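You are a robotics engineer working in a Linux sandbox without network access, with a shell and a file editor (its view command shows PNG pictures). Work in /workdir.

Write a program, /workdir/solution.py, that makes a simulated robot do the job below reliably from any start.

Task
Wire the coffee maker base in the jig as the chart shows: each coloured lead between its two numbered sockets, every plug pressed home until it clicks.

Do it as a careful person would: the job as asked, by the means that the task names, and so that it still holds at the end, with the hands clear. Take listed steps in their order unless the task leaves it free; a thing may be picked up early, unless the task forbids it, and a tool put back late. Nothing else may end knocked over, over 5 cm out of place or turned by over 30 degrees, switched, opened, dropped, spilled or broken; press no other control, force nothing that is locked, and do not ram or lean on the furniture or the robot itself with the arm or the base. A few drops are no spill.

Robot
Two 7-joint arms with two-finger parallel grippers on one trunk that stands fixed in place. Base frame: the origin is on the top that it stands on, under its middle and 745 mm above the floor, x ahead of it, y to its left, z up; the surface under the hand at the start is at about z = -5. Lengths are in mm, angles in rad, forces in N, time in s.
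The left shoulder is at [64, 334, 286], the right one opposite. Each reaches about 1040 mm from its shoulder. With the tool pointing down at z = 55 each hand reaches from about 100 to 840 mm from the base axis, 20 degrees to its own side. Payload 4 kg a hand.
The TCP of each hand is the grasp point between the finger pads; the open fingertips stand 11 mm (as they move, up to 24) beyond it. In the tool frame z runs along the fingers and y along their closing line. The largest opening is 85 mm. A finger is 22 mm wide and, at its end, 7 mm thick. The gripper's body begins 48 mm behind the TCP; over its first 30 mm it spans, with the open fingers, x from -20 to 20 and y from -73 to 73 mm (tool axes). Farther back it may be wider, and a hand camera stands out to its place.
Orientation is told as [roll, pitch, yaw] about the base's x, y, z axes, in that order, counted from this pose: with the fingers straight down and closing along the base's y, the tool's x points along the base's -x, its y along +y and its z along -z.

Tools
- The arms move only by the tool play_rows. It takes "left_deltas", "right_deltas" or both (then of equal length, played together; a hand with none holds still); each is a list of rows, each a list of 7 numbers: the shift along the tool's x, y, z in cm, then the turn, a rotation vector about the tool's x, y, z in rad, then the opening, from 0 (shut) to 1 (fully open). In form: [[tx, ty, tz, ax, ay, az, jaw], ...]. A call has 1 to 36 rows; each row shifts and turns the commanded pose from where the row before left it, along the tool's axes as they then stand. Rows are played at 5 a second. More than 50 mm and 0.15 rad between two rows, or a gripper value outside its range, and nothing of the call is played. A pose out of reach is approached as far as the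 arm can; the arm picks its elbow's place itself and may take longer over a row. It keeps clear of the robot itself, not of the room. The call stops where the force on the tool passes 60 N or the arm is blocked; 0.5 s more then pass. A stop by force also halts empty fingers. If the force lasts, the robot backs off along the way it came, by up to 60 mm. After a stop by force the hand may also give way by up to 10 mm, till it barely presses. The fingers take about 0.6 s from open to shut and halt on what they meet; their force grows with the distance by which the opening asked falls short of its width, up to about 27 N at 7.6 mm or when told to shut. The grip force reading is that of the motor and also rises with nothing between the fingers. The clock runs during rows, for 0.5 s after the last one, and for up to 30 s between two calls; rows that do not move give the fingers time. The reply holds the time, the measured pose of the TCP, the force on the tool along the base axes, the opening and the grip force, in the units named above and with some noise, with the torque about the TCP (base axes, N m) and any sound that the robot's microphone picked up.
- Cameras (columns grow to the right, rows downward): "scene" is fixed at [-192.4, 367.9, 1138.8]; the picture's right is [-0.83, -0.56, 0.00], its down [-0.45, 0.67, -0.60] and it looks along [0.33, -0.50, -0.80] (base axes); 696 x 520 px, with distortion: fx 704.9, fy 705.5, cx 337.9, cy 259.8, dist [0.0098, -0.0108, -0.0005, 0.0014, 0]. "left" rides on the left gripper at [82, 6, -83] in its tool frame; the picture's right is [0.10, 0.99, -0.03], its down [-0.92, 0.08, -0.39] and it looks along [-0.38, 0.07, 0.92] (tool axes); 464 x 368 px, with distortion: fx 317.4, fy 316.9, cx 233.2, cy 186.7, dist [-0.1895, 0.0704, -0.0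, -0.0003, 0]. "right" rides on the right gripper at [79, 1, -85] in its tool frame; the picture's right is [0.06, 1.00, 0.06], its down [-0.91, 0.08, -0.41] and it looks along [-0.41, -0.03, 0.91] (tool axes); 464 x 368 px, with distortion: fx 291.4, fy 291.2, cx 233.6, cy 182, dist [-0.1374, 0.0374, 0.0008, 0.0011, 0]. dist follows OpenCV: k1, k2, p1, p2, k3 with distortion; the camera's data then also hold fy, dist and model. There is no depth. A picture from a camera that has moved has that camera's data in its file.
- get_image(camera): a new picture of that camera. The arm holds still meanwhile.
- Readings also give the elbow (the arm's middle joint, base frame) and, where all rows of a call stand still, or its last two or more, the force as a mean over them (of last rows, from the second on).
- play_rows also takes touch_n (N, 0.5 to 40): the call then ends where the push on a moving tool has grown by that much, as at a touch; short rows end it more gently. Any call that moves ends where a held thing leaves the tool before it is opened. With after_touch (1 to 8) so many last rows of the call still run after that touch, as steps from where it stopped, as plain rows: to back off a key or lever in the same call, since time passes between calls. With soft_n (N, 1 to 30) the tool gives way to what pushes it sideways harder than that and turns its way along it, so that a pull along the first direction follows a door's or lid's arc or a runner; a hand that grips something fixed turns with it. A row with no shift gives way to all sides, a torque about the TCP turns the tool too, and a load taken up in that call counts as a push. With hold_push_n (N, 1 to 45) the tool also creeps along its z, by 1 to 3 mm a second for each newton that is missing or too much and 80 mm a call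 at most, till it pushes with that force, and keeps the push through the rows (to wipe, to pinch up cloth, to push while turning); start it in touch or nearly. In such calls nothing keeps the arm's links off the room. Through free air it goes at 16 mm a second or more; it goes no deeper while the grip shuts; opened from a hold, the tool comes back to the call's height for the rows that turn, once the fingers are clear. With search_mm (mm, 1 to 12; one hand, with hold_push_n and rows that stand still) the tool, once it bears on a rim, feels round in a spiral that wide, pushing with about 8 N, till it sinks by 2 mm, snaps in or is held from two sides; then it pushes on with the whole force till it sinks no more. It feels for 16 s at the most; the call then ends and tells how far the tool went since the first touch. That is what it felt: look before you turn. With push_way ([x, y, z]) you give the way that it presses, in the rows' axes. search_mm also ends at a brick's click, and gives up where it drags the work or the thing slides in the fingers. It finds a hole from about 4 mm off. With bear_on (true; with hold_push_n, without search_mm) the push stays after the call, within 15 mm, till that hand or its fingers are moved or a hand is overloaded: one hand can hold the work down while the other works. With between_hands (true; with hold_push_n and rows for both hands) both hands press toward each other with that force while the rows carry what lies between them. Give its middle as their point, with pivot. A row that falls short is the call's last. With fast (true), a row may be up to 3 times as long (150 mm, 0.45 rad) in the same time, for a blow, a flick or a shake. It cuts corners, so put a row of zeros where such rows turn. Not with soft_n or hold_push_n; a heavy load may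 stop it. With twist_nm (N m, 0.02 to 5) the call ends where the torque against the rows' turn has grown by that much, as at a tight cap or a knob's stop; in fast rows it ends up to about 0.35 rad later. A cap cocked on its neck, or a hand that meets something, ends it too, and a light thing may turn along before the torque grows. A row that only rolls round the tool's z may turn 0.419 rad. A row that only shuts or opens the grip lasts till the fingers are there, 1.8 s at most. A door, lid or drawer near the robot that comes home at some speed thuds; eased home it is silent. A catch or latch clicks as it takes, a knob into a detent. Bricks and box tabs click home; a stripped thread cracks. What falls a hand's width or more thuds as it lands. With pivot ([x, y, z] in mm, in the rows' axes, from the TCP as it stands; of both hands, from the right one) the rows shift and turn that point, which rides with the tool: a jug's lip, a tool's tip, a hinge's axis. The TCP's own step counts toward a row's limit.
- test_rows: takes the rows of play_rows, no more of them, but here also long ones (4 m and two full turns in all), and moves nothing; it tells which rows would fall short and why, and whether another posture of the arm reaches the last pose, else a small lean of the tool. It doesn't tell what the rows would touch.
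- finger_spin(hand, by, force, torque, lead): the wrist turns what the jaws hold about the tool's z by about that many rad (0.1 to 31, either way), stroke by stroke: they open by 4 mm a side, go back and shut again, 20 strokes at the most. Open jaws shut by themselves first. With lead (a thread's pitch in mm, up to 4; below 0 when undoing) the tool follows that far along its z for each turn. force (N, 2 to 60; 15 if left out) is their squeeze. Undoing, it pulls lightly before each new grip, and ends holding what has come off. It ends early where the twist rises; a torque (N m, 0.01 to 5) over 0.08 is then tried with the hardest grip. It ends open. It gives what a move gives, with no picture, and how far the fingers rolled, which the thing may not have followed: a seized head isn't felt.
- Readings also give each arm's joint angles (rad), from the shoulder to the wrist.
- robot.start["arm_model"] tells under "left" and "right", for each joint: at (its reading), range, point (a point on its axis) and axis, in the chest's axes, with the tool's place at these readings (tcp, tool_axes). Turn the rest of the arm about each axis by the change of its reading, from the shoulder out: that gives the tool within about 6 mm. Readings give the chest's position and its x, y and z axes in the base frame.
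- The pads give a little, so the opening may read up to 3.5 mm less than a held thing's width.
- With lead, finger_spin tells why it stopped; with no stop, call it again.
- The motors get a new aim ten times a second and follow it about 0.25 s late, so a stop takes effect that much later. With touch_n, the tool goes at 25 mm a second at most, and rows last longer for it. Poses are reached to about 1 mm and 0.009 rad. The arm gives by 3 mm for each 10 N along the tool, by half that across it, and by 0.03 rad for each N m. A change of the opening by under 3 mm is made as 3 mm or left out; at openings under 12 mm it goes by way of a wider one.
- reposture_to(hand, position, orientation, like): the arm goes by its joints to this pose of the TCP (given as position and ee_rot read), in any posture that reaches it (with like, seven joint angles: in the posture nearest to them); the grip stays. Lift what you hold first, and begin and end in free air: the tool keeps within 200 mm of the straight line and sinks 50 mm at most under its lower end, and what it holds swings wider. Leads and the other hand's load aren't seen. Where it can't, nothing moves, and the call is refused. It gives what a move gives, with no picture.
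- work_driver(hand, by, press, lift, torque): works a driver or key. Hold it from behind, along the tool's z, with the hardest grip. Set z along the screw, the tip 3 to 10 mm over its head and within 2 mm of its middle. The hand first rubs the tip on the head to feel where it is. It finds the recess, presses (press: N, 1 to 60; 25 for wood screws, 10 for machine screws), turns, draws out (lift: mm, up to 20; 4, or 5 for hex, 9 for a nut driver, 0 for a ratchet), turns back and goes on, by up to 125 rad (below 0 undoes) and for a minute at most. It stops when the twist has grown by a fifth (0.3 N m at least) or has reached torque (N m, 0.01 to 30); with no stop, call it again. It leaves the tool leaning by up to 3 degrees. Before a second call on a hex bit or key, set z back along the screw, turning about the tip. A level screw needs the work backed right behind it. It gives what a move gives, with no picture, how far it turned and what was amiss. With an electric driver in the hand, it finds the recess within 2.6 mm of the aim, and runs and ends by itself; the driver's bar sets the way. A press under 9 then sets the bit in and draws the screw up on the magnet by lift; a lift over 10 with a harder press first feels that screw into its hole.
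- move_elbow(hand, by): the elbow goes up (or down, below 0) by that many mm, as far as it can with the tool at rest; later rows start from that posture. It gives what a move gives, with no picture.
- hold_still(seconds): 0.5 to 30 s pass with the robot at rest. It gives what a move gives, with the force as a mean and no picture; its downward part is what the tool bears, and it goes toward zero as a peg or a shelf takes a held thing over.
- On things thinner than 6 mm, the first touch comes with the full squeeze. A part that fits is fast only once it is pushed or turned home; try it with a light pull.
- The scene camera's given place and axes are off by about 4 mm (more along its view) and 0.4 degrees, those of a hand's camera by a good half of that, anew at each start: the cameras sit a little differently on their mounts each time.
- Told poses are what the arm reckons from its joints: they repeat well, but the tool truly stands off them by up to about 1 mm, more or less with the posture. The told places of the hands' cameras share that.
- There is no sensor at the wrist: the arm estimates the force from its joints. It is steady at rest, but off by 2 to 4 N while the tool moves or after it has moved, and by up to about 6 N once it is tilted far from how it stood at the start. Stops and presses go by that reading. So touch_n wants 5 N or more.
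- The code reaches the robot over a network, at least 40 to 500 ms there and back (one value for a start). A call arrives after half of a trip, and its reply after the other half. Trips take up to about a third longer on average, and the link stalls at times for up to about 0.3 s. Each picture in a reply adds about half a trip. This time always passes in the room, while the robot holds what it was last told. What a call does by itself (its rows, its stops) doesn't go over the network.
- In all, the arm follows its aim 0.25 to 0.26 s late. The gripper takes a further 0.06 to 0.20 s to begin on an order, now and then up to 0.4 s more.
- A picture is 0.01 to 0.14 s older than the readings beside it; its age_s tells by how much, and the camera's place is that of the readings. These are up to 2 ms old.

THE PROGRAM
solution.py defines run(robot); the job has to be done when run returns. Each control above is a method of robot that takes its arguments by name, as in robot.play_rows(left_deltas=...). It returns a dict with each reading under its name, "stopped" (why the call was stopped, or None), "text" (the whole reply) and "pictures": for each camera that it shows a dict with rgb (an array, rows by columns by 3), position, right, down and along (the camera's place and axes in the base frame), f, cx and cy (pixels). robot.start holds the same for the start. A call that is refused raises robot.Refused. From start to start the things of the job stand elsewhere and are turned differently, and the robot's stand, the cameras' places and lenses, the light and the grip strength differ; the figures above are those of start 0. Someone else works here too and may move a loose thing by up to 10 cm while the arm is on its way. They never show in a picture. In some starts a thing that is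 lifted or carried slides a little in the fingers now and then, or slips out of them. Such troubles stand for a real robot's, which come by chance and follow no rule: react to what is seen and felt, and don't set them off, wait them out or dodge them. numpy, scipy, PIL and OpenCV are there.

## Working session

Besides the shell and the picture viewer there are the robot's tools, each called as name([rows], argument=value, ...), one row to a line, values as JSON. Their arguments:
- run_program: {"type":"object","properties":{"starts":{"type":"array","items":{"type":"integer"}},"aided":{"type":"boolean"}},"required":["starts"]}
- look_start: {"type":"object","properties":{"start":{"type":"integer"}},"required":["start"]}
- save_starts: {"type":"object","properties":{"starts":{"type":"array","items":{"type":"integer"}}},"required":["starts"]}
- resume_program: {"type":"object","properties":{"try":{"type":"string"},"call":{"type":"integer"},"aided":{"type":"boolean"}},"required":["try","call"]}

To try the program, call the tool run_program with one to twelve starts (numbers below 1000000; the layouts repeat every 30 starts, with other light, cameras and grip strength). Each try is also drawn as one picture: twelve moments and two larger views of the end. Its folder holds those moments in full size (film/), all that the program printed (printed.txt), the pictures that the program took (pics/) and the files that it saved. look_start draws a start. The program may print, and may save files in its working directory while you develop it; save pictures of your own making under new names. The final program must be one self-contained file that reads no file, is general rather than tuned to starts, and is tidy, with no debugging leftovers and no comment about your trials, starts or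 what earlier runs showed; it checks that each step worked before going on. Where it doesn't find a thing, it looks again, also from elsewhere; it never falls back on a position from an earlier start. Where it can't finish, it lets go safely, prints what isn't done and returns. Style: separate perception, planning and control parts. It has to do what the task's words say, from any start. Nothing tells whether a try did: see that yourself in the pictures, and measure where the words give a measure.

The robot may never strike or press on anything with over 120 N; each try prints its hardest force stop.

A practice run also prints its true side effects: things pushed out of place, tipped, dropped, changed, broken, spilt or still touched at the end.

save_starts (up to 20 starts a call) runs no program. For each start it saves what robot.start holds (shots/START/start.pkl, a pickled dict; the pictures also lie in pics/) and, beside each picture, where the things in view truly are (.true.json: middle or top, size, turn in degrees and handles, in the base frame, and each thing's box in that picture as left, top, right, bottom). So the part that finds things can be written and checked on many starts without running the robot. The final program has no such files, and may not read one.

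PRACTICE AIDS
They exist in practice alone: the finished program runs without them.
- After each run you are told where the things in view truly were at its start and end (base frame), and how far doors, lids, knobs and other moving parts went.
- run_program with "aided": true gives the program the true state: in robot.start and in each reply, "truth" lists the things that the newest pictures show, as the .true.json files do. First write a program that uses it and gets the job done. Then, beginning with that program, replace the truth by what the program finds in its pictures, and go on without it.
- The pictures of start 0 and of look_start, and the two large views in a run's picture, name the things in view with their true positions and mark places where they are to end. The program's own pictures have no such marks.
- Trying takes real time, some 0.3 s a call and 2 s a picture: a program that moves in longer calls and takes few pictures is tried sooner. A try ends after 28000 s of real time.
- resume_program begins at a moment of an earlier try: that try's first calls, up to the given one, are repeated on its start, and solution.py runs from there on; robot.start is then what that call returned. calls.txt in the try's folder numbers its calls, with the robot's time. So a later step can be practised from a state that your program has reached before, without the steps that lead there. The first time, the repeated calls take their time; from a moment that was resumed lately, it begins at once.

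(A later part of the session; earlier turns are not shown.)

View /workdir/dev/m1.png

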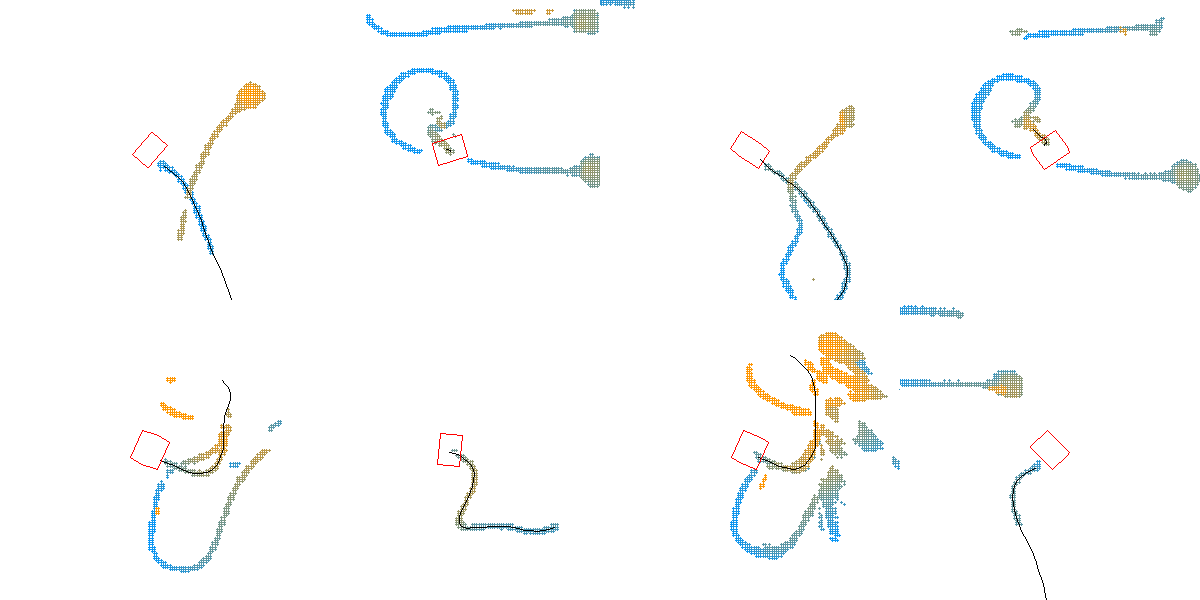

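```bash
cd /workdir && wc -l src/*.py && cat dev/build.sh && cat src/00_head.py src/10_geometry.py src/20_models.py src/30_view.py
```

```text
    17 src/00_head.py
   121 src/10_geometry.py
   164 src/20_models.py
    91 src/30_view.py
    50 src/31_colours.py
    38 src/32_sockets.py
    84 src/33_jig.py
    71 src/34_chart.py
   191 src/35_plugs.py
    77 src/36_held.py
   169 src/50_motion.py
    58 src/52_cords.py
   182 src/54_grasps.py
   109 src/56_laying.py
    39 src/58_pins.py
   168 src/70_arm.py
   111 src/72_cell.py
   115 src/74_scout.py
   203 src/76_fitter.py
    64 src/80_job.py
  2122 total
#!/bin/bash
# build.sh [extra files]: dev build; with no extra files: final build without the #D lines
cd /workdir
if [ $# -eq 0 ]; then cat src/*.py | grep -v '#D$' > solution.py; else cat src/*.py "$@" > solution.py; fi
python3 -c "import ast;ast.parse(open('solution.py').read())"
"""Wires the coffee maker base in its jig as the chart shows.

Lengths are in mm, angles in rad and forces in N; places are in the base frame
unless a name says otherwise.
"""

import functools
import itertools
import re
from dataclasses import dataclass, field

import cv2
import numpy as np
from scipy import ndimage
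from scipy.optimize import least_squares
from scipy.spatial.transform import Rotation

# =============================================================================
# Geometry
# =============================================================================

UP = np.array([0.0, 0.0, 1.0])
TOOL_DOWN = np.diag([-1.0, 1.0, -1.0])
CORNERS = np.array(list(itertools.product((-1.0, 1.0), repeat=3)))


def norm(v):
    return np.linalg.norm(v, axis=-1)


def unit(v):
    v = np.asarray(v, float)
    return v / np.maximum(norm(v), 1e-9)[..., None]


def wrap(angle):
    return (angle + np.pi) % (2 * np.pi) - np.pi


def rot(vector):
    """The rotation matrices of any array of rotation vectors."""
    cross, angle = np.cross(np.eye(3), unit(vector)[..., None, :]), norm(vector)[..., None, None]
    return np.eye(3) + np.sin(angle) * cross + (1 - np.cos(angle)) * cross @ cross


def rot_z(angle):
    return rot(np.multiply.outer(angle, UP))


def rot_vector(matrix):
    return Rotation.from_matrix(matrix).as_rotvec()


def swing(a, b):
    """The smallest rotation that takes the unit vector a to b."""
    axis = np.cross(a, b)
    angle = np.arctan2(norm(axis), np.sum(np.multiply(a, b), -1))
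    return rot(unit(axis) * np.asarray(angle)[..., None])


def heading(v):
    return np.arctan2(v[..., 1], v[..., 0])


def level(angle):
    """The level unit vector with this heading."""
    return np.stack([np.cos(angle), np.sin(angle), np.zeros_like(angle)], -1)


def placed(points, p, R):
    """Points given in a frame, for many places p and axes R of that frame."""
    return points @ np.swapaxes(R, -1, -2) + p[..., None, :]


class Pose:
    """A rigid frame: origin p, and its axes as the columns of R."""

    def __init__(self, p=(0.0, 0.0, 0.0), R=None):
        self.p = np.array(p, float)
        self.R = np.eye(3) if R is None else np.array(R, float)

    def __matmul__(self, other):
        return Pose(self.p + self.R @ other.p, self.R @ other.R)

    def inverse(self):
        return Pose(-self.R.T @ self.p, self.R.T)

    def outward(self, points):
        return np.asarray(points, float) @ self.R.T + self.p

    def inward(self, points):
        return (np.asarray(points, float) - self.p) @ self.R

    def shifted(self, by):
        return Pose(self.p + by, self.R)

    def nudged(self, twist):
        """Shifted by twist[:3] and turned by twist[3:], both in its own axes."""
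        return self @ Pose(twist[:3], rot(twist[3:6]))

    def angle_to(self, other):
        return float(norm(rot_vector(self.R.T @ other.R)))


class Box:
    """A solid box, given by two opposite corners in a frame."""

    def __init__(self, frame, low, high):
        low, high = np.asarray(low, float), np.asarray(high, float)
        self.pose = Pose(frame.outward((low + high) / 2), frame.R)
        self.half = np.abs(high - low) / 2

    def distance(self, points):
        """Signed distance of points from the surface."""
        q = np.abs(self.pose.inward(points)) - self.half
        return norm(np.maximum(q, 0)) + np.minimum(q.max(-1), 0)

    def hides(self, eye, points, grown=0.0):
        """Whether the box lies between the eye and each point."""
        start = self.pose.inward(eye)
        way = self.pose.inward(points) - start
        way = np.where(np.abs(way) < 1e-9, 1e-9, way)
        a, b = (-self.half - grown - start) / way, (self.half + grown - start) / way
        enter, leave = np.minimum(a, b).max(-1), np.maximum(a, b).min(-1)
        return (enter < leave) & (enter < 1) & (leave > 0)


class Rod:
    """A solid capsule between two points."""

    def __init__(self, a, b, radius):
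        self.a, self.way, self.radius = np.asarray(a, float), np.subtract(b, a), radius

    def distance(self, points):
        along = np.clip((points - self.a) @ self.way / max(self.way @ self.way, 1e-9), 0, 1)
        return norm(points - self.a - along[..., None] * self.way) - self.radius


# =============================================================================
# Models: the shapes of the parts at their nominal size, and of the robot
# =============================================================================

# The jig's frame lies on the bench under its middle, with x from its front to its back.
SOCKET_TOP = 46.0
SOCKET_RADIUS = 3.6
CATCH, FUNNEL, FUNNEL_SLOPE = 0.8, 2.9, 0.65  # how far off a pin still goes into a hole, or into its bevelled mouth
SOCKETS = {1: (-45, 80), 2: (0, 80), 3: (-52, 15), 4: (-52, -25),
           5: (-30, -82), 6: (35, -82), 7: (45, 80), 8: (10, -5)}
JIG_PARTS = [  # paint, low corner, high corner
    ("steel", (-100, -130, -20), (100, 130, 10)),
    ("black", (-80, -110, 0), (80, 110, 14)),
    *[("black", (s * 76, -110, 0), (s * 80, 110, 40)) for s in (-1, 1)],
    *[("black", (-80, s * 106, 0), (80, s * 110, 40)) for s in (-1, 1)],
    ("steel", (-26, -50, 0), (50, 26, 27)),
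    ("white", (-64, 68, 0), (64, 104, 46)),
    ("white", (-56, -100, 0), (-18, -69, 46)),
    ("white", (23, -100, 0), (61, -69, 46)),
    ("red", (-75, -50, 14), (-40, 40, 46)),
    ("brass", (-1, -30, 16), (22, 6, 46)),
    *[("blue", (s * 74, t * 48, 10), (s * 98, t * 72, 48)) for s in (-1, 1) for t in (-1, 1)],
]
PAINTS = {"bench": (105, 125, 135), "steel": (130, 132, 135), "black": (35, 35, 35), "white": (206, 203, 191),
          "red": (140, 45, 50), "brass": (150, 125, 70), "blue": (55, 100, 170)}
RACK_OFFSET = 175.0
RACK_HALF = np.array([95.0, 15.0, 16.0])
RACK_HOLES = (-72.0, -27.0, 27.0, 72.0)
LEAD_AREA = np.array([300.0, 400.0, 100.0])  # how far from the jig's middle the leads are looked for

# A plug's frame lies where the pin leaves the body, with z away from the pin and y along the sleeve.
BODY_HALF = np.array([7.0, 7.0, 10.0])
BODY_MIDDLE = np.array([0.0, 0.0, 10.0])
BODY_CORE, BODY_ROUNDING = np.array([4.1, 4.1, 7.65]), 2.9  # its outline is that of this box, grown by this much
PIN_LENGTH = 10.0
SLEEVE_END = np.array([0.0, 15.0, 8.0])
SLEEVE_RADIUS = 3.1
CORD_RADIUS, CORD_LENGTH = 1.6, 280.0
LEAD_COLOURS = {"brown": (110, 58, 35), "red": (185, 32, 32), "blue": (35, 80, 185), "green": (40, 145, 55)}
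LEAD_KEYS = {  # the mix of channels that brings the colour out, its least value, the hues, the least saturation
    "brown": ((1, -1, 0), 15, (2, 33), 0.2), "red": ((1, -1, 0), 28, (-25, 8.5), 0.36),
    "blue": ((-0.3, -0.7, 1), 30, (205, 240), 0.36), "green": ((-0.5, 1, -0.5), 20, (105, 150), 0.28)}
LOOK_ALIKES = {"brown": ("red", "brass"), "red": ("red",), "blue": ("blue",), "green": ()}

# The chart's frame lies in its face, at the middle of its lower edge, with x up the slope and y to the left.
CHART_WIDTH, CHART_LENGTH, CHART_SLOPE = 420.0, 300.0, np.radians(62.0)
PLAN_ORIGIN, PLAN_SCALE, PLAN_DOT = np.array([137.0, 63.0]), 1.235, 14.5
CHART_BANNERS = [(x, -145.0) for x in (227.0, 172.5, 118.0, 63.5)]

FINGER_HALF_WIDTH = 11.0
HAND_BALLS = np.array(  # x, y, z, radius in the tool frame: knuckles, palm, wrist, cameras
    [(0, s * y, z, r) for s in (-1, 1) for y, z, r in ((26, -30, 17), (37, -45, 20), (50, -66, 21), (18, -66, 24))]
    + [(0, 0, z, 42) for z in (-105, -135, -165, -200, -235)] + [(0, 0, -275, 48), (0, 0, -310, 55)]
    + [(80, 0, -97, 28), (55, 0, -114, 16), (-46, 0, -92, 22), (-46, 0, -112, 22)]
    + [(56, y, -160, 24) for y in (-28, 0, 28)], float)
COLUMN_RADIUS = 52.0
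MAST = [Rod((0, 0, 0), (0, 0, 90), 62), Rod((0, 0, 125), (60, 0, 125), 40), Rod((20, 0, 130), (-60, 0, 700), 28)]


def fingertip_reach(opening):
    """How far the fingertips stand beyond the TCP."""
    return np.sqrt(57.15 ** 2 - (opening / 2 - 5.0) ** 2) - 33.0


def finger_boxes(tool, opening):
    tip, pad = fingertip_reach(opening), opening / 2
    parts = [(11, 0, 7, -6, 0), (11, 0, 13.5, -38, -5), (14, 0, 17, -44, -36), (18, 0, 30, -60, -42),
             (20, -3, 45, -80, -55)]
    return [Box(tool, (-x, side * (pad + y0), tip + z0), (x, side * (pad + y1), tip + z1))
            for side in (-1, 1) for x, y0, y1, z0, z1 in parts]


def finger_points(shut, wide):
    """Points on the space that the fingers sweep between two openings, in the tool frame."""
    tip, inner, outer = fingertip_reach(shut), shut / 2, wide / 2
    points = [(x, y, 0) for x in np.linspace(-11, 11, 7) for y in (inner, (inner + outer + 7) / 2, outer + 7)]
    points += [(x, y, -back) for x in (-11, 11) for y in (inner, outer + 7) for back in (3, 6, 10, 15, 21, 28, 36)]
    points += [(x, outer + 13.5, -back) for x in (-9, -3, 3, 9) for back in (5, 10, 16, 24, 34)]
    points = np.array(points) + (0, 0, tip)
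    return np.r_[points, points * (1, -1, 1)]


class Jig:
    """The coffee maker base in its jig, with the two lead racks beside it."""

    def __init__(self, state):
        self.state = np.array(state, float)
        self.pose, self.scale = Pose(state[:3], rot_z(state[3])), float(state[4])
        self.bench = float(state[2])

    def socket(self, number):
        return self.pose.outward(self.scale * np.array([*SOCKETS[number], SOCKET_TOP]))

    def rack_holes(self):
        return self.pose.outward([(x * self.scale, side * RACK_OFFSET, RACK_HALF[2] * self.scale)
                                  for side in (-1, 1) for x in RACK_HOLES])

    def holes(self):
        return np.r_[self.rack_holes(), [self.socket(number) for number in SOCKETS]]

    def parts(self):
        """Pairs of paint and box."""
        parts = [(paint, Box(self.pose, np.multiply(low, self.scale), np.multiply(high, self.scale)))
                 for paint, low, high in JIG_PARTS]
        half = RACK_HALF * self.scale
        return parts + [("white", Box(self.pose @ Pose((0, side * RACK_OFFSET, 0)), -half, half)) for side in (-1, 1)]

    def hides(self, eye, points, grown=0.0):
        return np.any([box.hides(eye, points, grown) for _, box in self.parts], 0)

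    def distance(self, points):
        """Distance from the jig, the racks and the bench."""
        return np.min([box.distance(points) for _, box in self.parts] + [points[..., 2] - self.bench], 0)


@dataclass
class Chart:
    pose: Pose
    scale: float
    wiring: dict  # colour: its two socket numbers, in the order of the chart's list

    def box(self):
        half, length = CHART_WIDTH * self.scale / 2 + 10, CHART_LENGTH * self.scale + 10
        return Box(self.pose, (-80, -half, -120), (length, half, 6))


@dataclass(eq=False)
class Plug:
    colour: str
    pose: Pose
    scale: float
    socket: int = 0  # the socket that it is home in

    def at(self, points):
        return self.pose.outward(np.multiply(points, self.scale))

    @property
    def middle(self):
        return self.at(BODY_MIDDLE)

    @property
    def width(self):
        return 2 * BODY_HALF[0] * self.scale

    @property
    def heading(self):
        """Where its sleeve points."""
        return heading(self.pose.R[:, 1])

    @property
    def tilt(self):
        return np.arccos(np.clip(self.pose.R[2, 2], -1, 1))

    def stands_in(self, holes):
        return self.tilt < 0.2 and norm(holes - self.pose.p).min() < 5

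    def body(self):
        return Box(self.pose, (BODY_MIDDLE - BODY_HALF) * self.scale, (BODY_MIDDLE + BODY_HALF) * self.scale)

    def sleeve(self):
        return Rod(self.at(SLEEVE_END * (1, 0.5, 1)), self.at(SLEEVE_END * (1, 1.3, 1)), SLEEVE_RADIUS * self.scale)


# =============================================================================
# Perception
# =============================================================================

class Mount:
    """How a hand camera truly sits, as a twist away from its told place, and how it shows colours."""

    def __init__(self):
        self.twist = np.zeros(6)
        self.doubt = np.inf
        self.cast, self.hue_shift = np.ones(3), 0.0


class View:
    """One picture of a hand camera, with the hand's state when it was taken."""

    def __init__(self, picture, mount, tool, opening):
        self.rgb = np.ascontiguousarray(picture["rgb"], np.uint8)
        self.size = np.array(self.rgb.shape[1::-1])
        self.focal = np.array([picture["f"], picture.get("fy", picture["f"])], float)
        self.centre = np.array([picture["cx"], picture["cy"]], float)
        self.lens = np.array(picture.get("dist", np.zeros(5)), float)
        u, _, v = np.linalg.svd(np.array([picture[k] for k in ("right", "down", "along")], float).T)
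        self.told = Pose(picture["position"], u @ v)
        self.mount, self.tool, self.opening = mount, tool, opening
        self.sockets, self.covers = {}, {}
        self.update()

    def update(self):
        """Takes over the newest estimate of the mount."""
        self.pose = self.told.nudged(self.mount.twist)
        self.__dict__.pop("unhidden", None)

    def pixels(self, local):
        """Pixels of points in the camera's own frame."""
        k1, k2, p1, p2, k3 = self.lens
        flat = np.clip(local[..., :2] / np.maximum(local[..., 2:], 1e-3), -1.5, 1.5)
        x, y = flat[..., 0], flat[..., 1]
        r2 = x * x + y * y
        gain = 1 + r2 * (k1 + r2 * (k2 + r2 * k3))
        bent = np.stack([x * gain + 2 * p1 * x * y + p2 * (r2 + 2 * x * x),
                         y * gain + 2 * p2 * x * y + p1 * (r2 + 2 * y * y)], -1)
        return np.where(r2[..., None] < 1.7, bent, 2 * flat) * self.focal + self.centre

    def project(self, points):
        return self.pixels(self.pose.inward(points))

    def rays(self, pixels):
        flat = ((np.asarray(pixels, float) - self.centre) / self.focal).reshape(-1, 1, 2)
        flat = cv2.undistortPointsIter(flat, np.eye(3), self.lens, None, None, (3, 30, 1e-8))
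        local = np.c_[flat.reshape(-1, 2), np.ones(len(flat))]
        return unit(local @ self.pose.R.T).reshape(np.shape(pixels)[:-1] + (3,))

    def on_plane(self, pixels, point, normal=UP):
        rays = self.rays(pixels)
        return self.pose.p + rays * (np.dot(point - self.pose.p, normal) / (rays @ normal))[..., None]

    def mm_per_pixel(self, point):
        return norm(point - self.pose.p) / self.focal[0]

    def silhouette(self, boxes, grown):
        mask = np.zeros(self.rgb.shape[:2], np.float32)
        for box in boxes:
            outline = self.project(box.pose.outward(CORNERS * (box.half + grown)))
            cv2.fillConvexPoly(mask, cv2.convexHull(np.round(outline).astype(np.int32)), 1)
        return mask

    def unhidden(self):
        """1 where the hand's own fingers don't cover the picture."""
        return 1 - self.silhouette(finger_boxes(self.tool, self.opening), 0.7)

    def shows(self, points):
        return sample(self.unhidden, self.project(points)) > 0.99


def sample(image, pixels):
    """Interpolated values of an image; 0 outside it."""
    flat = np.asarray(pixels, np.float32).reshape(-1, 2)
    grid = np.resize(flat, (len(flat) // 512 + 1, 512, 2))
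    values = cv2.remap(image, grid, None, cv2.INTER_LINEAR)
    values = values.reshape((-1,) + image.shape[2:])[:len(flat)]
    return values.reshape(np.shape(pixels)[:-1] + image.shape[2:])


def plane_grid(frame, half_x, half_y, step):
    """Points of a frame's x-y plane: rows along y, columns along x."""
    x, y = np.meshgrid(*(step * np.arange(-round(h / step), round(h / step) + 1) for h in (half_x, half_y)))
    return frame.outward(np.stack([x, y, np.zeros_like(x)], -1))
```

```bash
cd /workdir && cat src/70_arm.py src/72_cell.py src/74_scout.py
```

```text
# =============================================================================
# Control
# =============================================================================

MAX_OPENING = 85.0
TOUCH, PROBE, PUSH, HARDEST = 10.0, 28.0, 40.0, 50.0  # forces: to notice a thing, to try a socket, to push a plug home


class Setback(Exception):
    """A step didn't work out."""


class Link:
    """The robot's controls, with the newest readings and a count of the clicks heard."""

    def __init__(self, robot):
        self.robot = robot
        self.readings = dict(robot.start)
        self.sounds = []  #D
        self.clicks = 0

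    def call(self, control, **arguments):
        try:
            reply = getattr(self.robot, control)(**arguments)
        except self.robot.Refused as refusal:
            raise Setback(f"{control} was refused: {refusal}") from refusal
        self.readings.update(reply)
        self.sounds += [line for line in reply["text"].splitlines() if line.startswith("heard")]  #D
        self.clicks += any(line.startswith("heard") and ("snap" in line or "click" in line)
                           for line in reply["text"].splitlines())
        return reply


def rows_through(start, poses, opening):
    """The rows that take a hand's aim from start through the poses."""
    rows = []
    for pose in poses:
        step = start.inverse() @ pose
        rows.append([*(step.p / 10).tolist(), *rot_vector(step.R).tolist(), float(opening) / MAX_OPENING])
        start = pose
    return rows


def paced(start, poses, step, turn):
    """Poses along the same way, at most step and turn apart, and slower at both ends."""
    knots = [start, *poses]
    marks = np.cumsum([0] + [max(norm(b.p - a.p) / step, a.angle_to(b) / turn, 1e-6) for a, b in zip(knots, poses)])
    speeds = np.ones(int(np.ceil(marks[-1])) + 1)
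    speeds[[0, -1]] = 0.65, 0.35
    result = []
    for mark in np.cumsum(speeds) / speeds.sum() * marks[-1]:
        i = min(np.searchsorted(marks, mark) - 1, len(poses) - 1)
        part = (mark - marks[i]) / (marks[i + 1] - marks[i])
        whole = knots[i].inverse() @ knots[i + 1]
        result.append(knots[i] @ Pose(part * whole.p, rot(part * rot_vector(whole.R))))
    return result


class Arm:
    """One arm, with its gripper and camera."""

    def __init__(self, link, side):
        self.link, self.side = link, side
        chest = Pose(link.readings["chest position"], np.transpose(link.readings["chest axes"]))
        self.reach = Reach(link.readings["arm_model"][side], chest)
        self.mount = Mount()
        self.aim = self.pose
        self.opening = min(self.width, MAX_OPENING)
        self.free_moves = 0
        self.view = View(link.robot.start["pictures"][side], self.mount, self.pose, self.width)

    def reading(self, name):
        return np.array(self.link.readings[f"{self.side}_{name}"], float)

    @property
    def pose(self):
        return Pose(self.reading("position"), Rotation.from_euler("xyz", self.reading("ee_rot")).as_matrix() @ TOOL_DOWN)

    @property
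    def width(self):
        return float(self.reading("width"))

    @property
    def force(self):
        return self.reading("ft_force")

    @property
    def spin(self):
        return float(self.reach.spin_sign * self.reading("joint angles")[6])

    @property
    def wound_up(self):
        joints = self.reading("joint angles")
        return max(abs(joints[2]), abs(joints[4])) > 1.4

    def look(self):
        reply = self.link.call("get_image", camera=self.side)
        self.view = View(reply["pictures"][self.side], self.mount, self.pose, self.width)
        return self.view

    def can_follow(self, *legs):
        """Whether the robot finds all of these ways, one after the other, within the arm's reach."""
        stride = 1 + sum(map(len, legs)) // (36 - len(legs))
        rows = rows_through(self.aim, [pose for leg in legs for pose in leg[::-stride][::-1]], self.opening)
        try:
            return "every row is in reach" in self.link.call("test_rows", **{f"{self.side}_deltas": rows})["text"]
        except Setback:
            return False

    def play(self, poses, **options):
        """Takes the aim through the poses, one to a row. Returns why the robot stopped early, or None."""
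        for first in range(0, len(poses), 36):
            part = poses[first:first + 36]
            rows = rows_through(self.aim, part, self.opening)
            reply = self.link.call("play_rows", **{f"{self.side}_deltas": rows}, **options)
            row = re.search(r"stopped in row (\d+).*on the row's line", reply["text"])
            if row:
                way = [self.aim, *part][:int(row[1]) + 1]
                along = next((unit(way[-1].p - pose.p) for pose in way[::-1] if norm(way[-1].p - pose.p) > 0.01), UP)
                self.aim = way[-1].shifted(along * ((self.pose.p - way[-1].p) @ along))
            else:
                self.aim = self.pose if reply["stopped"] or "now the measured" in reply["text"] else part[-1]
            if reply["stopped"]:
                return reply["stopped"]
        return None

    def follow(self, poses, step=45.0, turn=0.14, **options):
        """Moves through free air, and checks that the hand arrived."""
        stopped = self.play(paced(self.aim, poses, step, turn) + [poses[-1]], **options)
        if stopped or norm(self.pose.p - self.aim.p) > 9 or self.pose.angle_to(self.aim) > 0.06:
            self.aim, self.free_moves = self.pose, 0
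            raise Setback(f"the {self.side} hand didn't arrive ({stopped or 'out of reach'})")
        self.free_moves += 1
        miss = self.aim.inverse() @ self.pose
        self.aim = self.aim.nudged(np.r_[miss.p, rot_vector(miss.R)] * max(1 / self.free_moves, 0.1))

    def unwind(self, goal):
        """Goes to a pose by the joints, into the plain posture with the elbow up."""
        turn = self.reach.turn_sign * heading(goal.p - self.reach.shoulder)
        self.link.call("reposture_to", hand=self.side, position=goal.p.tolist(), like=[turn, 0.4, 0, 1.4, 0, 1.3, 0],
                       orientation=Rotation.from_matrix(goal.R @ TOOL_DOWN).as_euler("xyz").tolist())
        self.aim, self.free_moves = self.pose, 0

    def feel(self, by, force, step=1.5):
        """Shifts the hand until the push on it has grown by force. Returns whether it met something."""
        count = int(norm(by) / step) + 1
        return bool(self.play([self.aim.shifted(by * (i + 1) / count) for i in range(count)], touch_n=force))

    def close_in(self, goal, way, distances):
        """Comes toward a goal from the side way, taking a better aim at each of the distances from it.

        Returns whether it met something.
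        """
        trim = np.zeros(3)
        for distance in distances:
            if self.feel(goal + distance * way + trim - self.aim.p, TOUCH, 3.0 if distance > 5 else 1.5):
                return True
            miss = goal - self.pose.p
            miss -= way * (miss @ way)
            trim += np.clip(0.7 * miss, -1.5, 1.5)
            note('  close', distance, miss)  #D
        return False

    def grip(self, opening):
        self.opening = opening
        self.play([self.aim] * 2)


BENCH_GUESS = -5.0
CLEAR_HEIGHT = 340.0  # of the TCP: over everything that stands on the bench


class Cell:
    """Both arms and what is known of the bench. Only one hand is at the work at a time."""

    def __init__(self, robot):
        self.link = Link(robot)
        self.arms = [Arm(self.link, side) for side in ("left", "right")]
        self.posts = [MAST[0]] + [Rod(arm.reach.shoulder * (1, 1, 0), arm.reach.shoulder + 20 * UP, COLUMN_RADIUS)
                                  for arm in self.arms]
        self.parked = set()
        self.survey = self.chart = None
        self.plugs, self.lost_at = [], []

    @property
    def jig(self):
        return self.survey.jig

    def other(self, arm):
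        return self.arms[arm is self.arms[0]]

    def lead(self, colour):
        return [plug for plug in self.plugs if plug.colour == colour]

    def mate(self, plug):
        return next(other for other in self.lead(plug.colour) if other is not plug)

    def lose(self, plug, near):
        """Takes a plug off the record, to be looked for again."""
        self.plugs.remove(plug)
        self.lost_at = [near]

    def space(self, arm, without=None):
        room = self.posts + MAST[1:]
        if self.survey is None:
            return Space(arm.reach, CLEAR_HEIGHT - TRAVEL_HEIGHT - 30, [], room)
        jig, idle = self.jig, self.other(arm)
        rest = self.rest_pose(idle)
        room.append(Rod(idle.reach.shoulder, idle.reach.elbow(idle.reach.wrist(rest.p, -UP)), COLUMN_RADIUS + 10))
        room += [Box(jig.pose, (-230, side * 335, -50), (900, side * 900, 125)) for side in (-1, 1)]
        room.append(Box(jig.pose, (230, -900, -50), (900, -240, 125)))
        room.append(Box(jig.pose, (260, 240, -50), (900, 900, 300)))
        room.append(self.chart.box() if self.chart else Box(jig.pose, (110, -500, -50), (900, 500, 290)))
        work = [box for _, box in jig.parts]
        for plug in self.plugs:
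            if plug is not without:
                work += [plug.body(), plug.sleeve()]
        return Space(arm.reach, jig.bench, work, room)

    @staticmethod
    def rest_pose(arm):
        shoulder = arm.reach.shoulder
        p = (shoulder + 380 * level(-0.1 if arm.side == "left" else -1.1)) * (1, 1, 0) + (CLEAR_HEIGHT + 40) * UP
        return Pose(p, arm.reach.neutral(p, -UP) @ rot_z(np.clip(arm.spin, -1.5, 1.5)))

    def way_to(self, arm, goal, then=()):
        """A way from the hand's place to the goal that the robot can follow and go on from; or None."""
        space = self.space(arm)
        start = space.above(arm.aim, arm.opening)
        for poses, _ in routes(space, start, arm.spin, goal, arm.opening):
            if arm.can_follow([start], poses, *then):
                return [start, *poses]
        return None

    def travel(self, arm, goal):
        way = self.way_to(arm, goal)
        if way is not None:
            arm.follow(way)
        return way is not None

    def rise(self, arm):
        """Takes a hand straight up to the clear height, drawing it in where the arm is too short."""
        goal = arm.aim.shifted(UP * max(0.0, CLEAR_HEIGHT - arm.aim.p[2]))
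        poses = [arm.aim.shifted((goal.p - arm.aim.p) * part) for part in (0.33, 0.67, 1.0)]
        for pose in poses:
            while norm(arm.reach.wrist(pose.p, pose.R[:, 2]) - arm.reach.shoulder) > arm.reach.far - 15:
                pose.p += 5 * unit((arm.reach.shoulder - pose.p) * (1, 1, 0))
        arm.follow(poses)

    def park(self, arm, afresh=False):
        if afresh or (arm not in self.parked and (arm.wound_up or not self.travel(arm, self.rest_pose(arm)))):
            self.rise(arm)
            p = self.rest_pose(arm).p
            arm.unwind(Pose(p, arm.reach.neutral(p, -UP)))
            note('unwound', arm.side, arm.reading('joint angles'))  #D
        self.parked.add(arm)

    def engage(self, arm):
        self.park(self.other(arm))
        self.parked.discard(arm)

    def look(self, arm):
        view = arm.look()
        self.survey.add(view, [plug.socket for plug in self.plugs])
        return view

    def vantage(self, arm, target, ranges, earlier=(), turned=False):
        return viewpoints(self.space(arm), self.jig, arm.aim, arm.spin, arm.view, target, ranges, earlier,
                          arm.opening, turned)

    def look_at(self, arm, target, ranges, earlier=(), turned=False):
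        """A new picture of a place, from another side than the earlier ones."""
        self.engage(arm)
        for pose in itertools.islice(self.vantage(arm, target, ranges, earlier, turned), 12):
            if self.travel(arm, pose):
                return self.look(arm)
        raise Setback(f"the {arm.side} hand finds no place to look from")


CLOSE, WIDE = (170, 195, 230), (270, 310)  # distances to look from


class Scout:
    """Takes the hands' cameras about to find the jig, the chart and the plugs."""

    def __init__(self, cell):
        self.cell = cell

    def find_jig(self):
        cell, (left, right) = self.cell, self.cell.arms
        for arm in cell.arms:
            cell.rise(arm)
        for arm, place in ((left, (230, -190)), (left, (330, -40)), (right, (380, -330)), (left, (330, 150))):
            cell.engage(arm)
            if cell.travel(arm, Pose((*place, CLEAR_HEIGHT), TOOL_DOWN)):
                jig = find_jig(arm.look(), BENCH_GUESS)
                if jig is not None:
                    survey = Survey(jig)
                    survey.add(arm.view)
                    if survey.views:
                        cell.survey = survey
                        return
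        raise Setback("the jig wasn't found")

    def read_chart(self):
        cell, (left, right) = self.cell, self.cell.arms
        for arm, place, yaw, pitch in ((left, (10, 30), 0, 0.6), (left, (10, -60), 0, 0.7), (left, (10, 120), 0, 0.7),
                                       (left, (0, 0), -0.4, 0.6), (left, (0, 0), 0.4, 0.6), (right, (30, 60), 0, 0.5)):
            cell.engage(arm)
            p = cell.jig.pose.outward((*place, CLEAR_HEIGHT - cell.jig.bench))
            if cell.travel(arm, Pose(p, rot_z(yaw) @ rot((0, -pitch, 0)) @ TOOL_DOWN)):
                cell.chart = read_chart(arm.look(), cell.jig.bench)
                if cell.chart is not None:
                    return
        raise Setback("the chart couldn't be read")

    def calibrate(self, arm):
        """Looks at the sockets from several sides, which shows where they are and how the camera sits."""
        cell = self.cell
        views = [view for view in cell.survey.views if view.mount is arm.mount]
        while len(views) < 4 or (len(views) < 8 and arm.mount.doubt > 0.8):
            views.append(cell.look_at(arm, cell.jig.socket(8), (200, 240, 290), views, turned=True))
        balance_colours(views, cell.jig)
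        note('cal', arm.side, len(views), cell.jig.state, arm.mount.doubt, arm.mount.cast, arm.mount.hue_shift)  #D

    def handiest(self, place):
        """The arms, with the one first that looks at a place most easily."""
        over = place + 120 * UP

        def ease(arm):
            return min(arm.reach.slack(over, arm.reach.neutral(over, -UP)), 20) - 30 * (arm in self.cell.parked)

        return sorted(self.cell.arms, key=ease, reverse=True)

    def record(self, sighting):
        """Notes where a plug is. Returns the plug's record."""
        cell, seen = self.cell, sighting.plug
        same = [plug for plug in cell.plugs if plug.colour == seen.colour]
        plug = min(same, key=lambda plug: norm(plug.middle - seen.middle), default=None)
        if plug is None or norm(plug.middle - seen.middle) > 12:
            if len(same) < 2:
                cell.plugs.append(seen)
                return seen
            plug = min(same, key=lambda plug: (plug.socket > 0, norm(plug.middle - seen.middle)))
        if not plug.socket:
            plug.pose = seen.pose
        return plug

    def search(self, colours, first=()):
        """Looks round until both plugs of each of these colours are on record."""
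        cell, jig = self.cell, self.cell.jig

        def missing():
            return [colour for colour in colours if sum(plug.colour == colour for plug in cell.plugs) < 2]

        rounds = [(0, -165), (0, 165), (0, 0), (-110, -140), (110, -140), (110, 140), (-110, 140), (-130, 0),
                  (0, -280), (0, 280)]
        for place in [*first, *(jig.pose.outward((*spot, 25)) for spot in rounds)]:
            views = []
            for _ in range(3):
                if not missing():
                    return
                try:
                    views.append(cell.look_at(self.handiest(place)[0], place, WIDE, views))
                except Setback:
                    break
                for colour in missing():
                    for sighting in find_plugs(views, cell.jig, colour, place, 250):
                        note('search', colour, cell.jig.pose.inward(sighting.plug.middle), sighting.misfit)  #D
                        if sighting.misfit < 0.5 and colour in missing():
                            self.record(sighting)
                if len(views) > 1 and not any(plug.colour in missing() for plug in cell.plugs):
                    break
        if missing():
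            raise Setback(f"not both plugs were found of: {', '.join(missing())}")

    def measure(self, plug, arm):
        """Finds how a plug lies, from close by, and returns the views. If it has gone, it is taken off the record."""
        cell, views, best = self.cell, [], None
        mates = [other for other in cell.plugs if other.colour == plug.colour and other is not plug]
        while len(views) < (5 if best else 3) and not (
                best and best.sure and (len(views) > 3 or best.plug.stands_in(cell.jig.holes()))):
            views.append(cell.look_at(arm, best.plug.middle if best else plug.middle, CLOSE, views))
            best = next((sighting for sighting in find_plugs(views[-4:], cell.jig, plug.colour, plug.middle, 30)
                         if sighting.misfit < 0.6
                         and all(norm(sighting.plug.middle - mate.middle) > 11 for mate in mates)), None)
        if best is None:
            cell.lose(plug, plug.middle)
            raise Setback(f"a {plug.colour} plug is no longer where it was")
        note('measure', arm.side, len(views), best.misfit, best.lead, best.views, truly(best.plug))  #D
        plug.pose = best.plug.pose
        return views[-4:]
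```

```bash
cd /workdir && cat src/76_fitter.py src/80_job.py
```

```text
EMPTY = 0.2  # the most that shut fingers read with nothing between them


class Fitter:
    """Carries out the moves: takes plugs up, and presses them into their holes or lays them down."""

    def __init__(self, cell):
        self.cell = cell
        self.doubted = None  # the place of the plug that last seemed to have been moved

    def carries(self, move, grasp, spin, held):
        """The ways to lift a plug and carry it to over its goal on which it hangs free and its cord stays slack.

        While its mate isn't in a socket they keep low, since a raised cord levers the mate out of its rack.
        """
        cell, plug, home = self.cell, move.plug, move.goal @ held.inverse()
        space, mate = cell.space(move.arm, plug), cell.mate(plug)

        def lowest(pose):
            if move.dangle:
                return pose.outward(20 * UP) - (move.dangle + 15) * UP
            return (pose @ held).outward(-PIN_LENGTH * plug.scale * UP)

        over_jig = SOCKET_TOP * cell.jig.scale + np.array([15, 30, 46])
        for height in over_jig[-1:] if mate.socket else over_jig if move.socket else (42, *over_jig):
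            over = home.shifted(UP * (space.bench + height - lowest(home)[2]))
            extra = space.headroom(over.p, over.R, plug.width)
            lifted = space.above(grasp.shifted((PIN_LENGTH + 8) * UP), plug.width, extra)
            for way, _ in routes(space, lifted, spin, over, plug.width, extra, move.turn):
                ends = np.array([lowest(pose) for pose in paced(lifted, way, 8, 0.3)])
                stretch = max(norm(pose.outward(20 * UP) - mate.middle) for pose in way) + move.dangle
                if space.distance(ends).min() > (14 if move.dangle else 8) and stretch < CORD_LENGTH:
                    yield lifted, way

    def way_for(self, move):
        """The way to over the plug, if the robot can do the whole move after it; else None."""
        arm, grasp, home = move.arm, move.grasp, move.goal @ move.hold
        entry = grasp.shifted(ENTRY * entry_way(grasp.R))
        carries = self.carries(move, grasp, arm.reach.spin(grasp.p, grasp.R), move.hold.inverse())
        for lifted, carry in itertools.islice(carries, 2):
            then = [entry], [grasp], [lifted], carry, [home.shifted(-10 * UP)]
            way = self.cell.way_to(arm, self.cell.space(arm).above(entry, arm.opening), then)
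            if way is not None:
                return way
        return None

    def perform(self, move, way):
        try:
            held = self.pick(move, way)
            self.carry(move, held)
            if move.dangle:
                self.lay(move, held)
            else:
                self.insert(move, held)
        except Setback:
            self.lower(move)
            raise
        finally:
            self.let_go(move.arm)

    def check_place(self, arm, plug):
        """Looks once more, from just over a plug, that it hasn't been moved."""
        seen = follow_plug(arm.look(), self.cell.jig, plug, 2.0, 0.1)
        note('entry', seen and (seen.misfit, seen.views, arm.pose.R.T @ (seen.plug.middle - plug.middle), seen.plug.pose.angle_to(plug.pose)), truly(plug))  #D
        sight = unit(plug.middle - arm.view.pose.p)
        moved = seen is None or seen.misfit > 0.55 or norm(np.cross(seen.plug.middle - plug.middle, sight)) > 3
        if moved and (self.doubted is None or norm(self.doubted - plug.middle) > 3):
            self.doubted = plug.middle
            raise Setback(f"a {plug.colour} plug seems to have been moved")

    def pick(self, move, way):
        """Takes the plug up. Returns its pose in the tool's frame."""
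        arm, plug, grasp = move.arm, move.plug, move.grasp
        back = entry_way(grasp.R)
        arm.opening = move.opening
        arm.follow(way)
        arm.follow([grasp.shifted(ENTRY * back)], step=20)
        if move.dangle < 40:
            self.check_place(arm, plug)
        if arm.close_in(grasp.p, back, (14, 5, 0)):
            note('met', arm.pose.p - grasp.p)  #D
            if norm(arm.pose.p - grasp.p) > 3:
                raise Setback(f"the fingers met something beside a {plug.colour} plug")
            arm.play([arm.aim.shifted(0.7 * back)])
        held = arm.pose.inverse() @ plug.pose
        arm.grip(0.0)
        note('grip', arm.width, plug.width, arm.force, arm.reading('grasp_force'), truly(plug))  #D
        if not (EMPTY < arm.width < 8 if move.dangle else -2 < arm.width - plug.width < 1.6):
            arm.grip(move.opening)
            raise Setback(f"the fingers missed a {plug.colour} plug")
        if not move.dangle:
            squeezed = held.R[:, np.abs(held.R[1]).argmax()]
            R = swing(squeezed, np.array([0, np.sign(squeezed[1]), 0])) @ held.R
            held = plug_at(plug.colour, held.outward(BODY_MIDDLE * plug.scale) * (1, 0, 1), R, plug.scale).pose
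        return held

    def carry(self, move, held):
        """Lifts and carries a plug; slowly, and ready to stop, if its cord may be caught somewhere."""
        arm, home, width = move.arm, move.goal @ held.inverse(), move.arm.width
        standing = move.plug.stands_in(self.cell.jig.holes())
        pace = {"step": 16, "turn": 0.1} if standing else {"step": 5, "turn": 0.06, "touch_n": 1.3 * TOUCH}
        for lifted, way in self.carries(move, arm.aim, arm.spin, held):
            if arm.can_follow([lifted], way, [home]):
                arm.follow([lifted], **pace)
                arm.follow(way, **pace)
                if arm.width < max(EMPTY, width - 3):
                    raise Setback(f"a {move.plug.colour} plug slipped out of the fingers")
                return
        raise Setback(f"there is no way to carry a {move.plug.colour} plug")

    def lay(self, move, held):
        """Sets a dangling plug on the bench, and draws its cord out from it."""
        arm, plug, home = move.arm, move.plug, move.goal @ held.inverse()
        toward_plug = unit((move.goal.p - home.outward(20 * UP)) * (1, 1, 0))
        arm.follow([home.shifted(0.7 * move.dangle * toward_plug + (move.dangle + 25) * UP)], step=12)
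        arm.feel(home.p - arm.aim.p, TOUCH, 4.0)
        plug.pose = arm.pose @ held
        note('laid', truly(plug))  #D

    def take_aim(self, move, held):
        """Looks at the hole and at the plug in the fingers. Returns the hole's place, and guesses for the pin's."""
        cell, arm, plug, hole = self.cell, move.arm, move.plug, move.goal.p
        view, guesses = cell.look(arm), PinGuesses(arm.pose.R[:, 1])
        offset = held_offset(view, cell.jig, Plug(plug.colour, arm.pose @ held, plug.scale))
        if offset is not None:
            guesses.see(*offset)
        pixel = find_socket(view, hole, cell.jig.scale, 2.5)
        if pixel is not None:
            hole = view.on_plane(pixel, hole)
        note('aim', offset and offset[0], pixel is not None and hole - move.goal.p, truly(Plug(plug.colour, arm.pose @ held, plug.scale)))  #D
        return hole, guesses

    def find_hole(self, move, held):
        """Tries the pin on the hole until it sinks in."""
        arm, plug = move.arm, move.plug
        hole, guesses = self.take_aim(move, held)
        tip = held.outward(-PIN_LENGTH * plug.scale * UP)
        for _ in range(16):
            guess = guesses.likeliest()
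            arm.close_in(hole - guess - arm.pose.R @ tip, UP, (8, 4, 1))
            arm.feel(-(PIN_LENGTH + 12) * UP, PROBE if move.socket else TOUCH)
            reached = arm.pose.outward(tip) - hole
            note('probe', guess, reached, arm.force, truly(Plug(plug.colour, arm.pose @ held, plug.scale)))  #D
            if arm.width < plug.width - 3:
                raise Setback(f"a {plug.colour} plug slipped out of the fingers")
            if reached[2] + guess[2] < -3.5:
                arm.play([arm.aim.shifted((arm.pose.p - arm.aim.p) * (1, 1, 0))])
                return
            guesses.feel(reached)
            arm.play([arm.aim.shifted(rise * UP) for rise in (3, 6, 9, 12)])
        raise Setback(f"a {plug.colour} plug doesn't go into its hole")

    def press(self, arm, force):
        """Presses straight down, and eases off again. Returns how far the hand sank."""
        top = arm.pose.p[2]
        if force > PUSH:
            arm.play([arm.aim.shifted(-depth * UP) for depth in (2, 4)])
        if not arm.feel(-25 * UP, float(np.clip(force - arm.force[2], TOUCH, PUSH)), 1.0 if force > PUSH else 1.5):
            arm.play([arm.pose])
        note('press', force, top - arm.pose.p[2], arm.force, len(self.cell.link.sounds))  #D
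        return top - arm.pose.p[2]

    def press_on_top(self, arm, plug):
        """Lets go of a plug that stands in its socket, and presses it with the shut fingertips."""
        arm.grip(arm.width + RELEASE)
        R = arm.aim.R
        edge = R @ (np.clip(-100 * R[2, 0], -10, 10), 0, fingertip_reach(0))
        over = Pose(plug.at(2 * BODY_MIDDLE) + (PIN_LENGTH + 6) * UP - edge, R)
        arm.follow([arm.aim.shifted((over.p[2] - arm.aim.p[2]) * UP), over], step=8)
        arm.grip(0.0)
        arm.feel(-(PIN_LENGTH + 12) * UP, TOUCH)
        self.press(arm, HARDEST)
        arm.follow([over], step=8)

    def insert(self, move, held):
        link, arm, plug = self.cell.link, move.arm, move.plug
        clicks = link.clicks
        self.find_hole(move, held)
        plug.pose = move.goal
        if move.socket:
            if self.press(arm, PUSH) > 0.5 or link.clicks == clicks:
                self.press(arm, HARDEST if link.clicks == clicks else PUSH)
            if link.clicks == clicks:
                self.press_on_top(arm, plug)
            if link.clicks == clicks:
                raise Setback(f"a {plug.colour} plug didn't click")
            plug.socket = move.socket
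        note('in', truly(plug))  #D

    def lower(self, move):
        """After a setback: sets down what the fingers still hold, and notes where the plug has got to."""
        arm = move.arm
        if arm.opening == 0:
            if arm.width > EMPTY:
                arm.feel(UP * min(0.0, self.cell.jig.bench + 24 - arm.aim.p[2]), TOUCH, 4.0)
            self.cell.lose(move.plug, np.r_[arm.pose.outward(20 * UP)[:2], self.cell.jig.bench + 25])

    def let_go(self, arm):
        if arm.opening == 0:
            arm.grip(max(arm.width + RELEASE, PINCH))
        arm.follow([self.cell.space(arm).above(arm.aim, arm.opening)], step=20)


class Job:
    """Wires one lead after the other, and starts a step afresh if it fails."""

    def __init__(self, robot):
        self.cell = Cell(robot)
        self.scout, self.fitter = Scout(self.cell), Fitter(self.cell)
        self.failed = []  # the grasps of the moves that went wrong

    def wired(self, colour):
        return sum(plug.socket > 0 for plug in self.cell.lead(colour)) == 2

    def ranked(self, moves):
        """The moves by their cost, with those put back that begin as a failed one did."""
        for move in moves:
            move.cost += sum(3 * np.exp(-norm(move.grasp.p - grasp.p) / 15 - move.grasp.angle_to(grasp))
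                             for grasp in self.failed)
        return sorted(moves, key=lambda move: move.cost)

    def advance(self, colour):
        """Makes the next move with a lead; a plug that lies loose comes first."""
        cell, scout, fitter = self.cell, self.scout, self.fitter
        scout.search([colour], cell.lost_at)
        free = [plug for plug in cell.lead(colour) if not plug.socket]
        free = [plug for plug in free if not plug.stands_in(cell.jig.holes())] or free
        moves = self.ranked([move for plug in free for move in hole_moves(cell, plug)])
        plug, arm = (moves[0].plug, moves[0].arm) if moves else (free[0], scout.handiest(free[0].middle)[0])
        views = scout.measure(plug, arm)
        cords = cord_points(views, cell.jig, cell.plugs)
        moves = self.ranked(hole_moves(cell, plug, cords))
        if not plug.stands_in(cell.jig.holes()):
            moves += self.ranked(cord_moves(cell, plug, trace_cord(views, cell.jig, plug, CORD_LENGTH / 2), cords))
        for move in sorted(moves, key=lambda move: move.cost)[:60]:
            cell.engage(move.arm)
            way = fitter.way_for(move)
            note('MOVE' if way else 'no way', colour, show(move, cell.jig))  #D
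            if way is not None:
                self.failed.append(move.grasp)
                fitter.perform(move, way)
                self.failed.pop()
                return
        raise Setback(f"no hand can take a {colour} plug")

    def run(self):
        cell, scout = self.cell, self.scout
        scout.find_jig()
        scout.read_chart()
        for arm in cell.arms:
            scout.calibrate(arm)
        scout.search(list(cell.chart.wiring))
        for colour in cell.chart.wiring:
            for _ in range(7):
                if self.wired(colour):
                    break
                try:
                    self.advance(colour)
                except Setback as setback:
                    note('SETBACK', setback)  #D
        print(sorted(plug.socket for plug in cell.plugs))
        for arm in cell.arms:
            cell.park(arm)


def run(robot):
    Job(robot).run()
```

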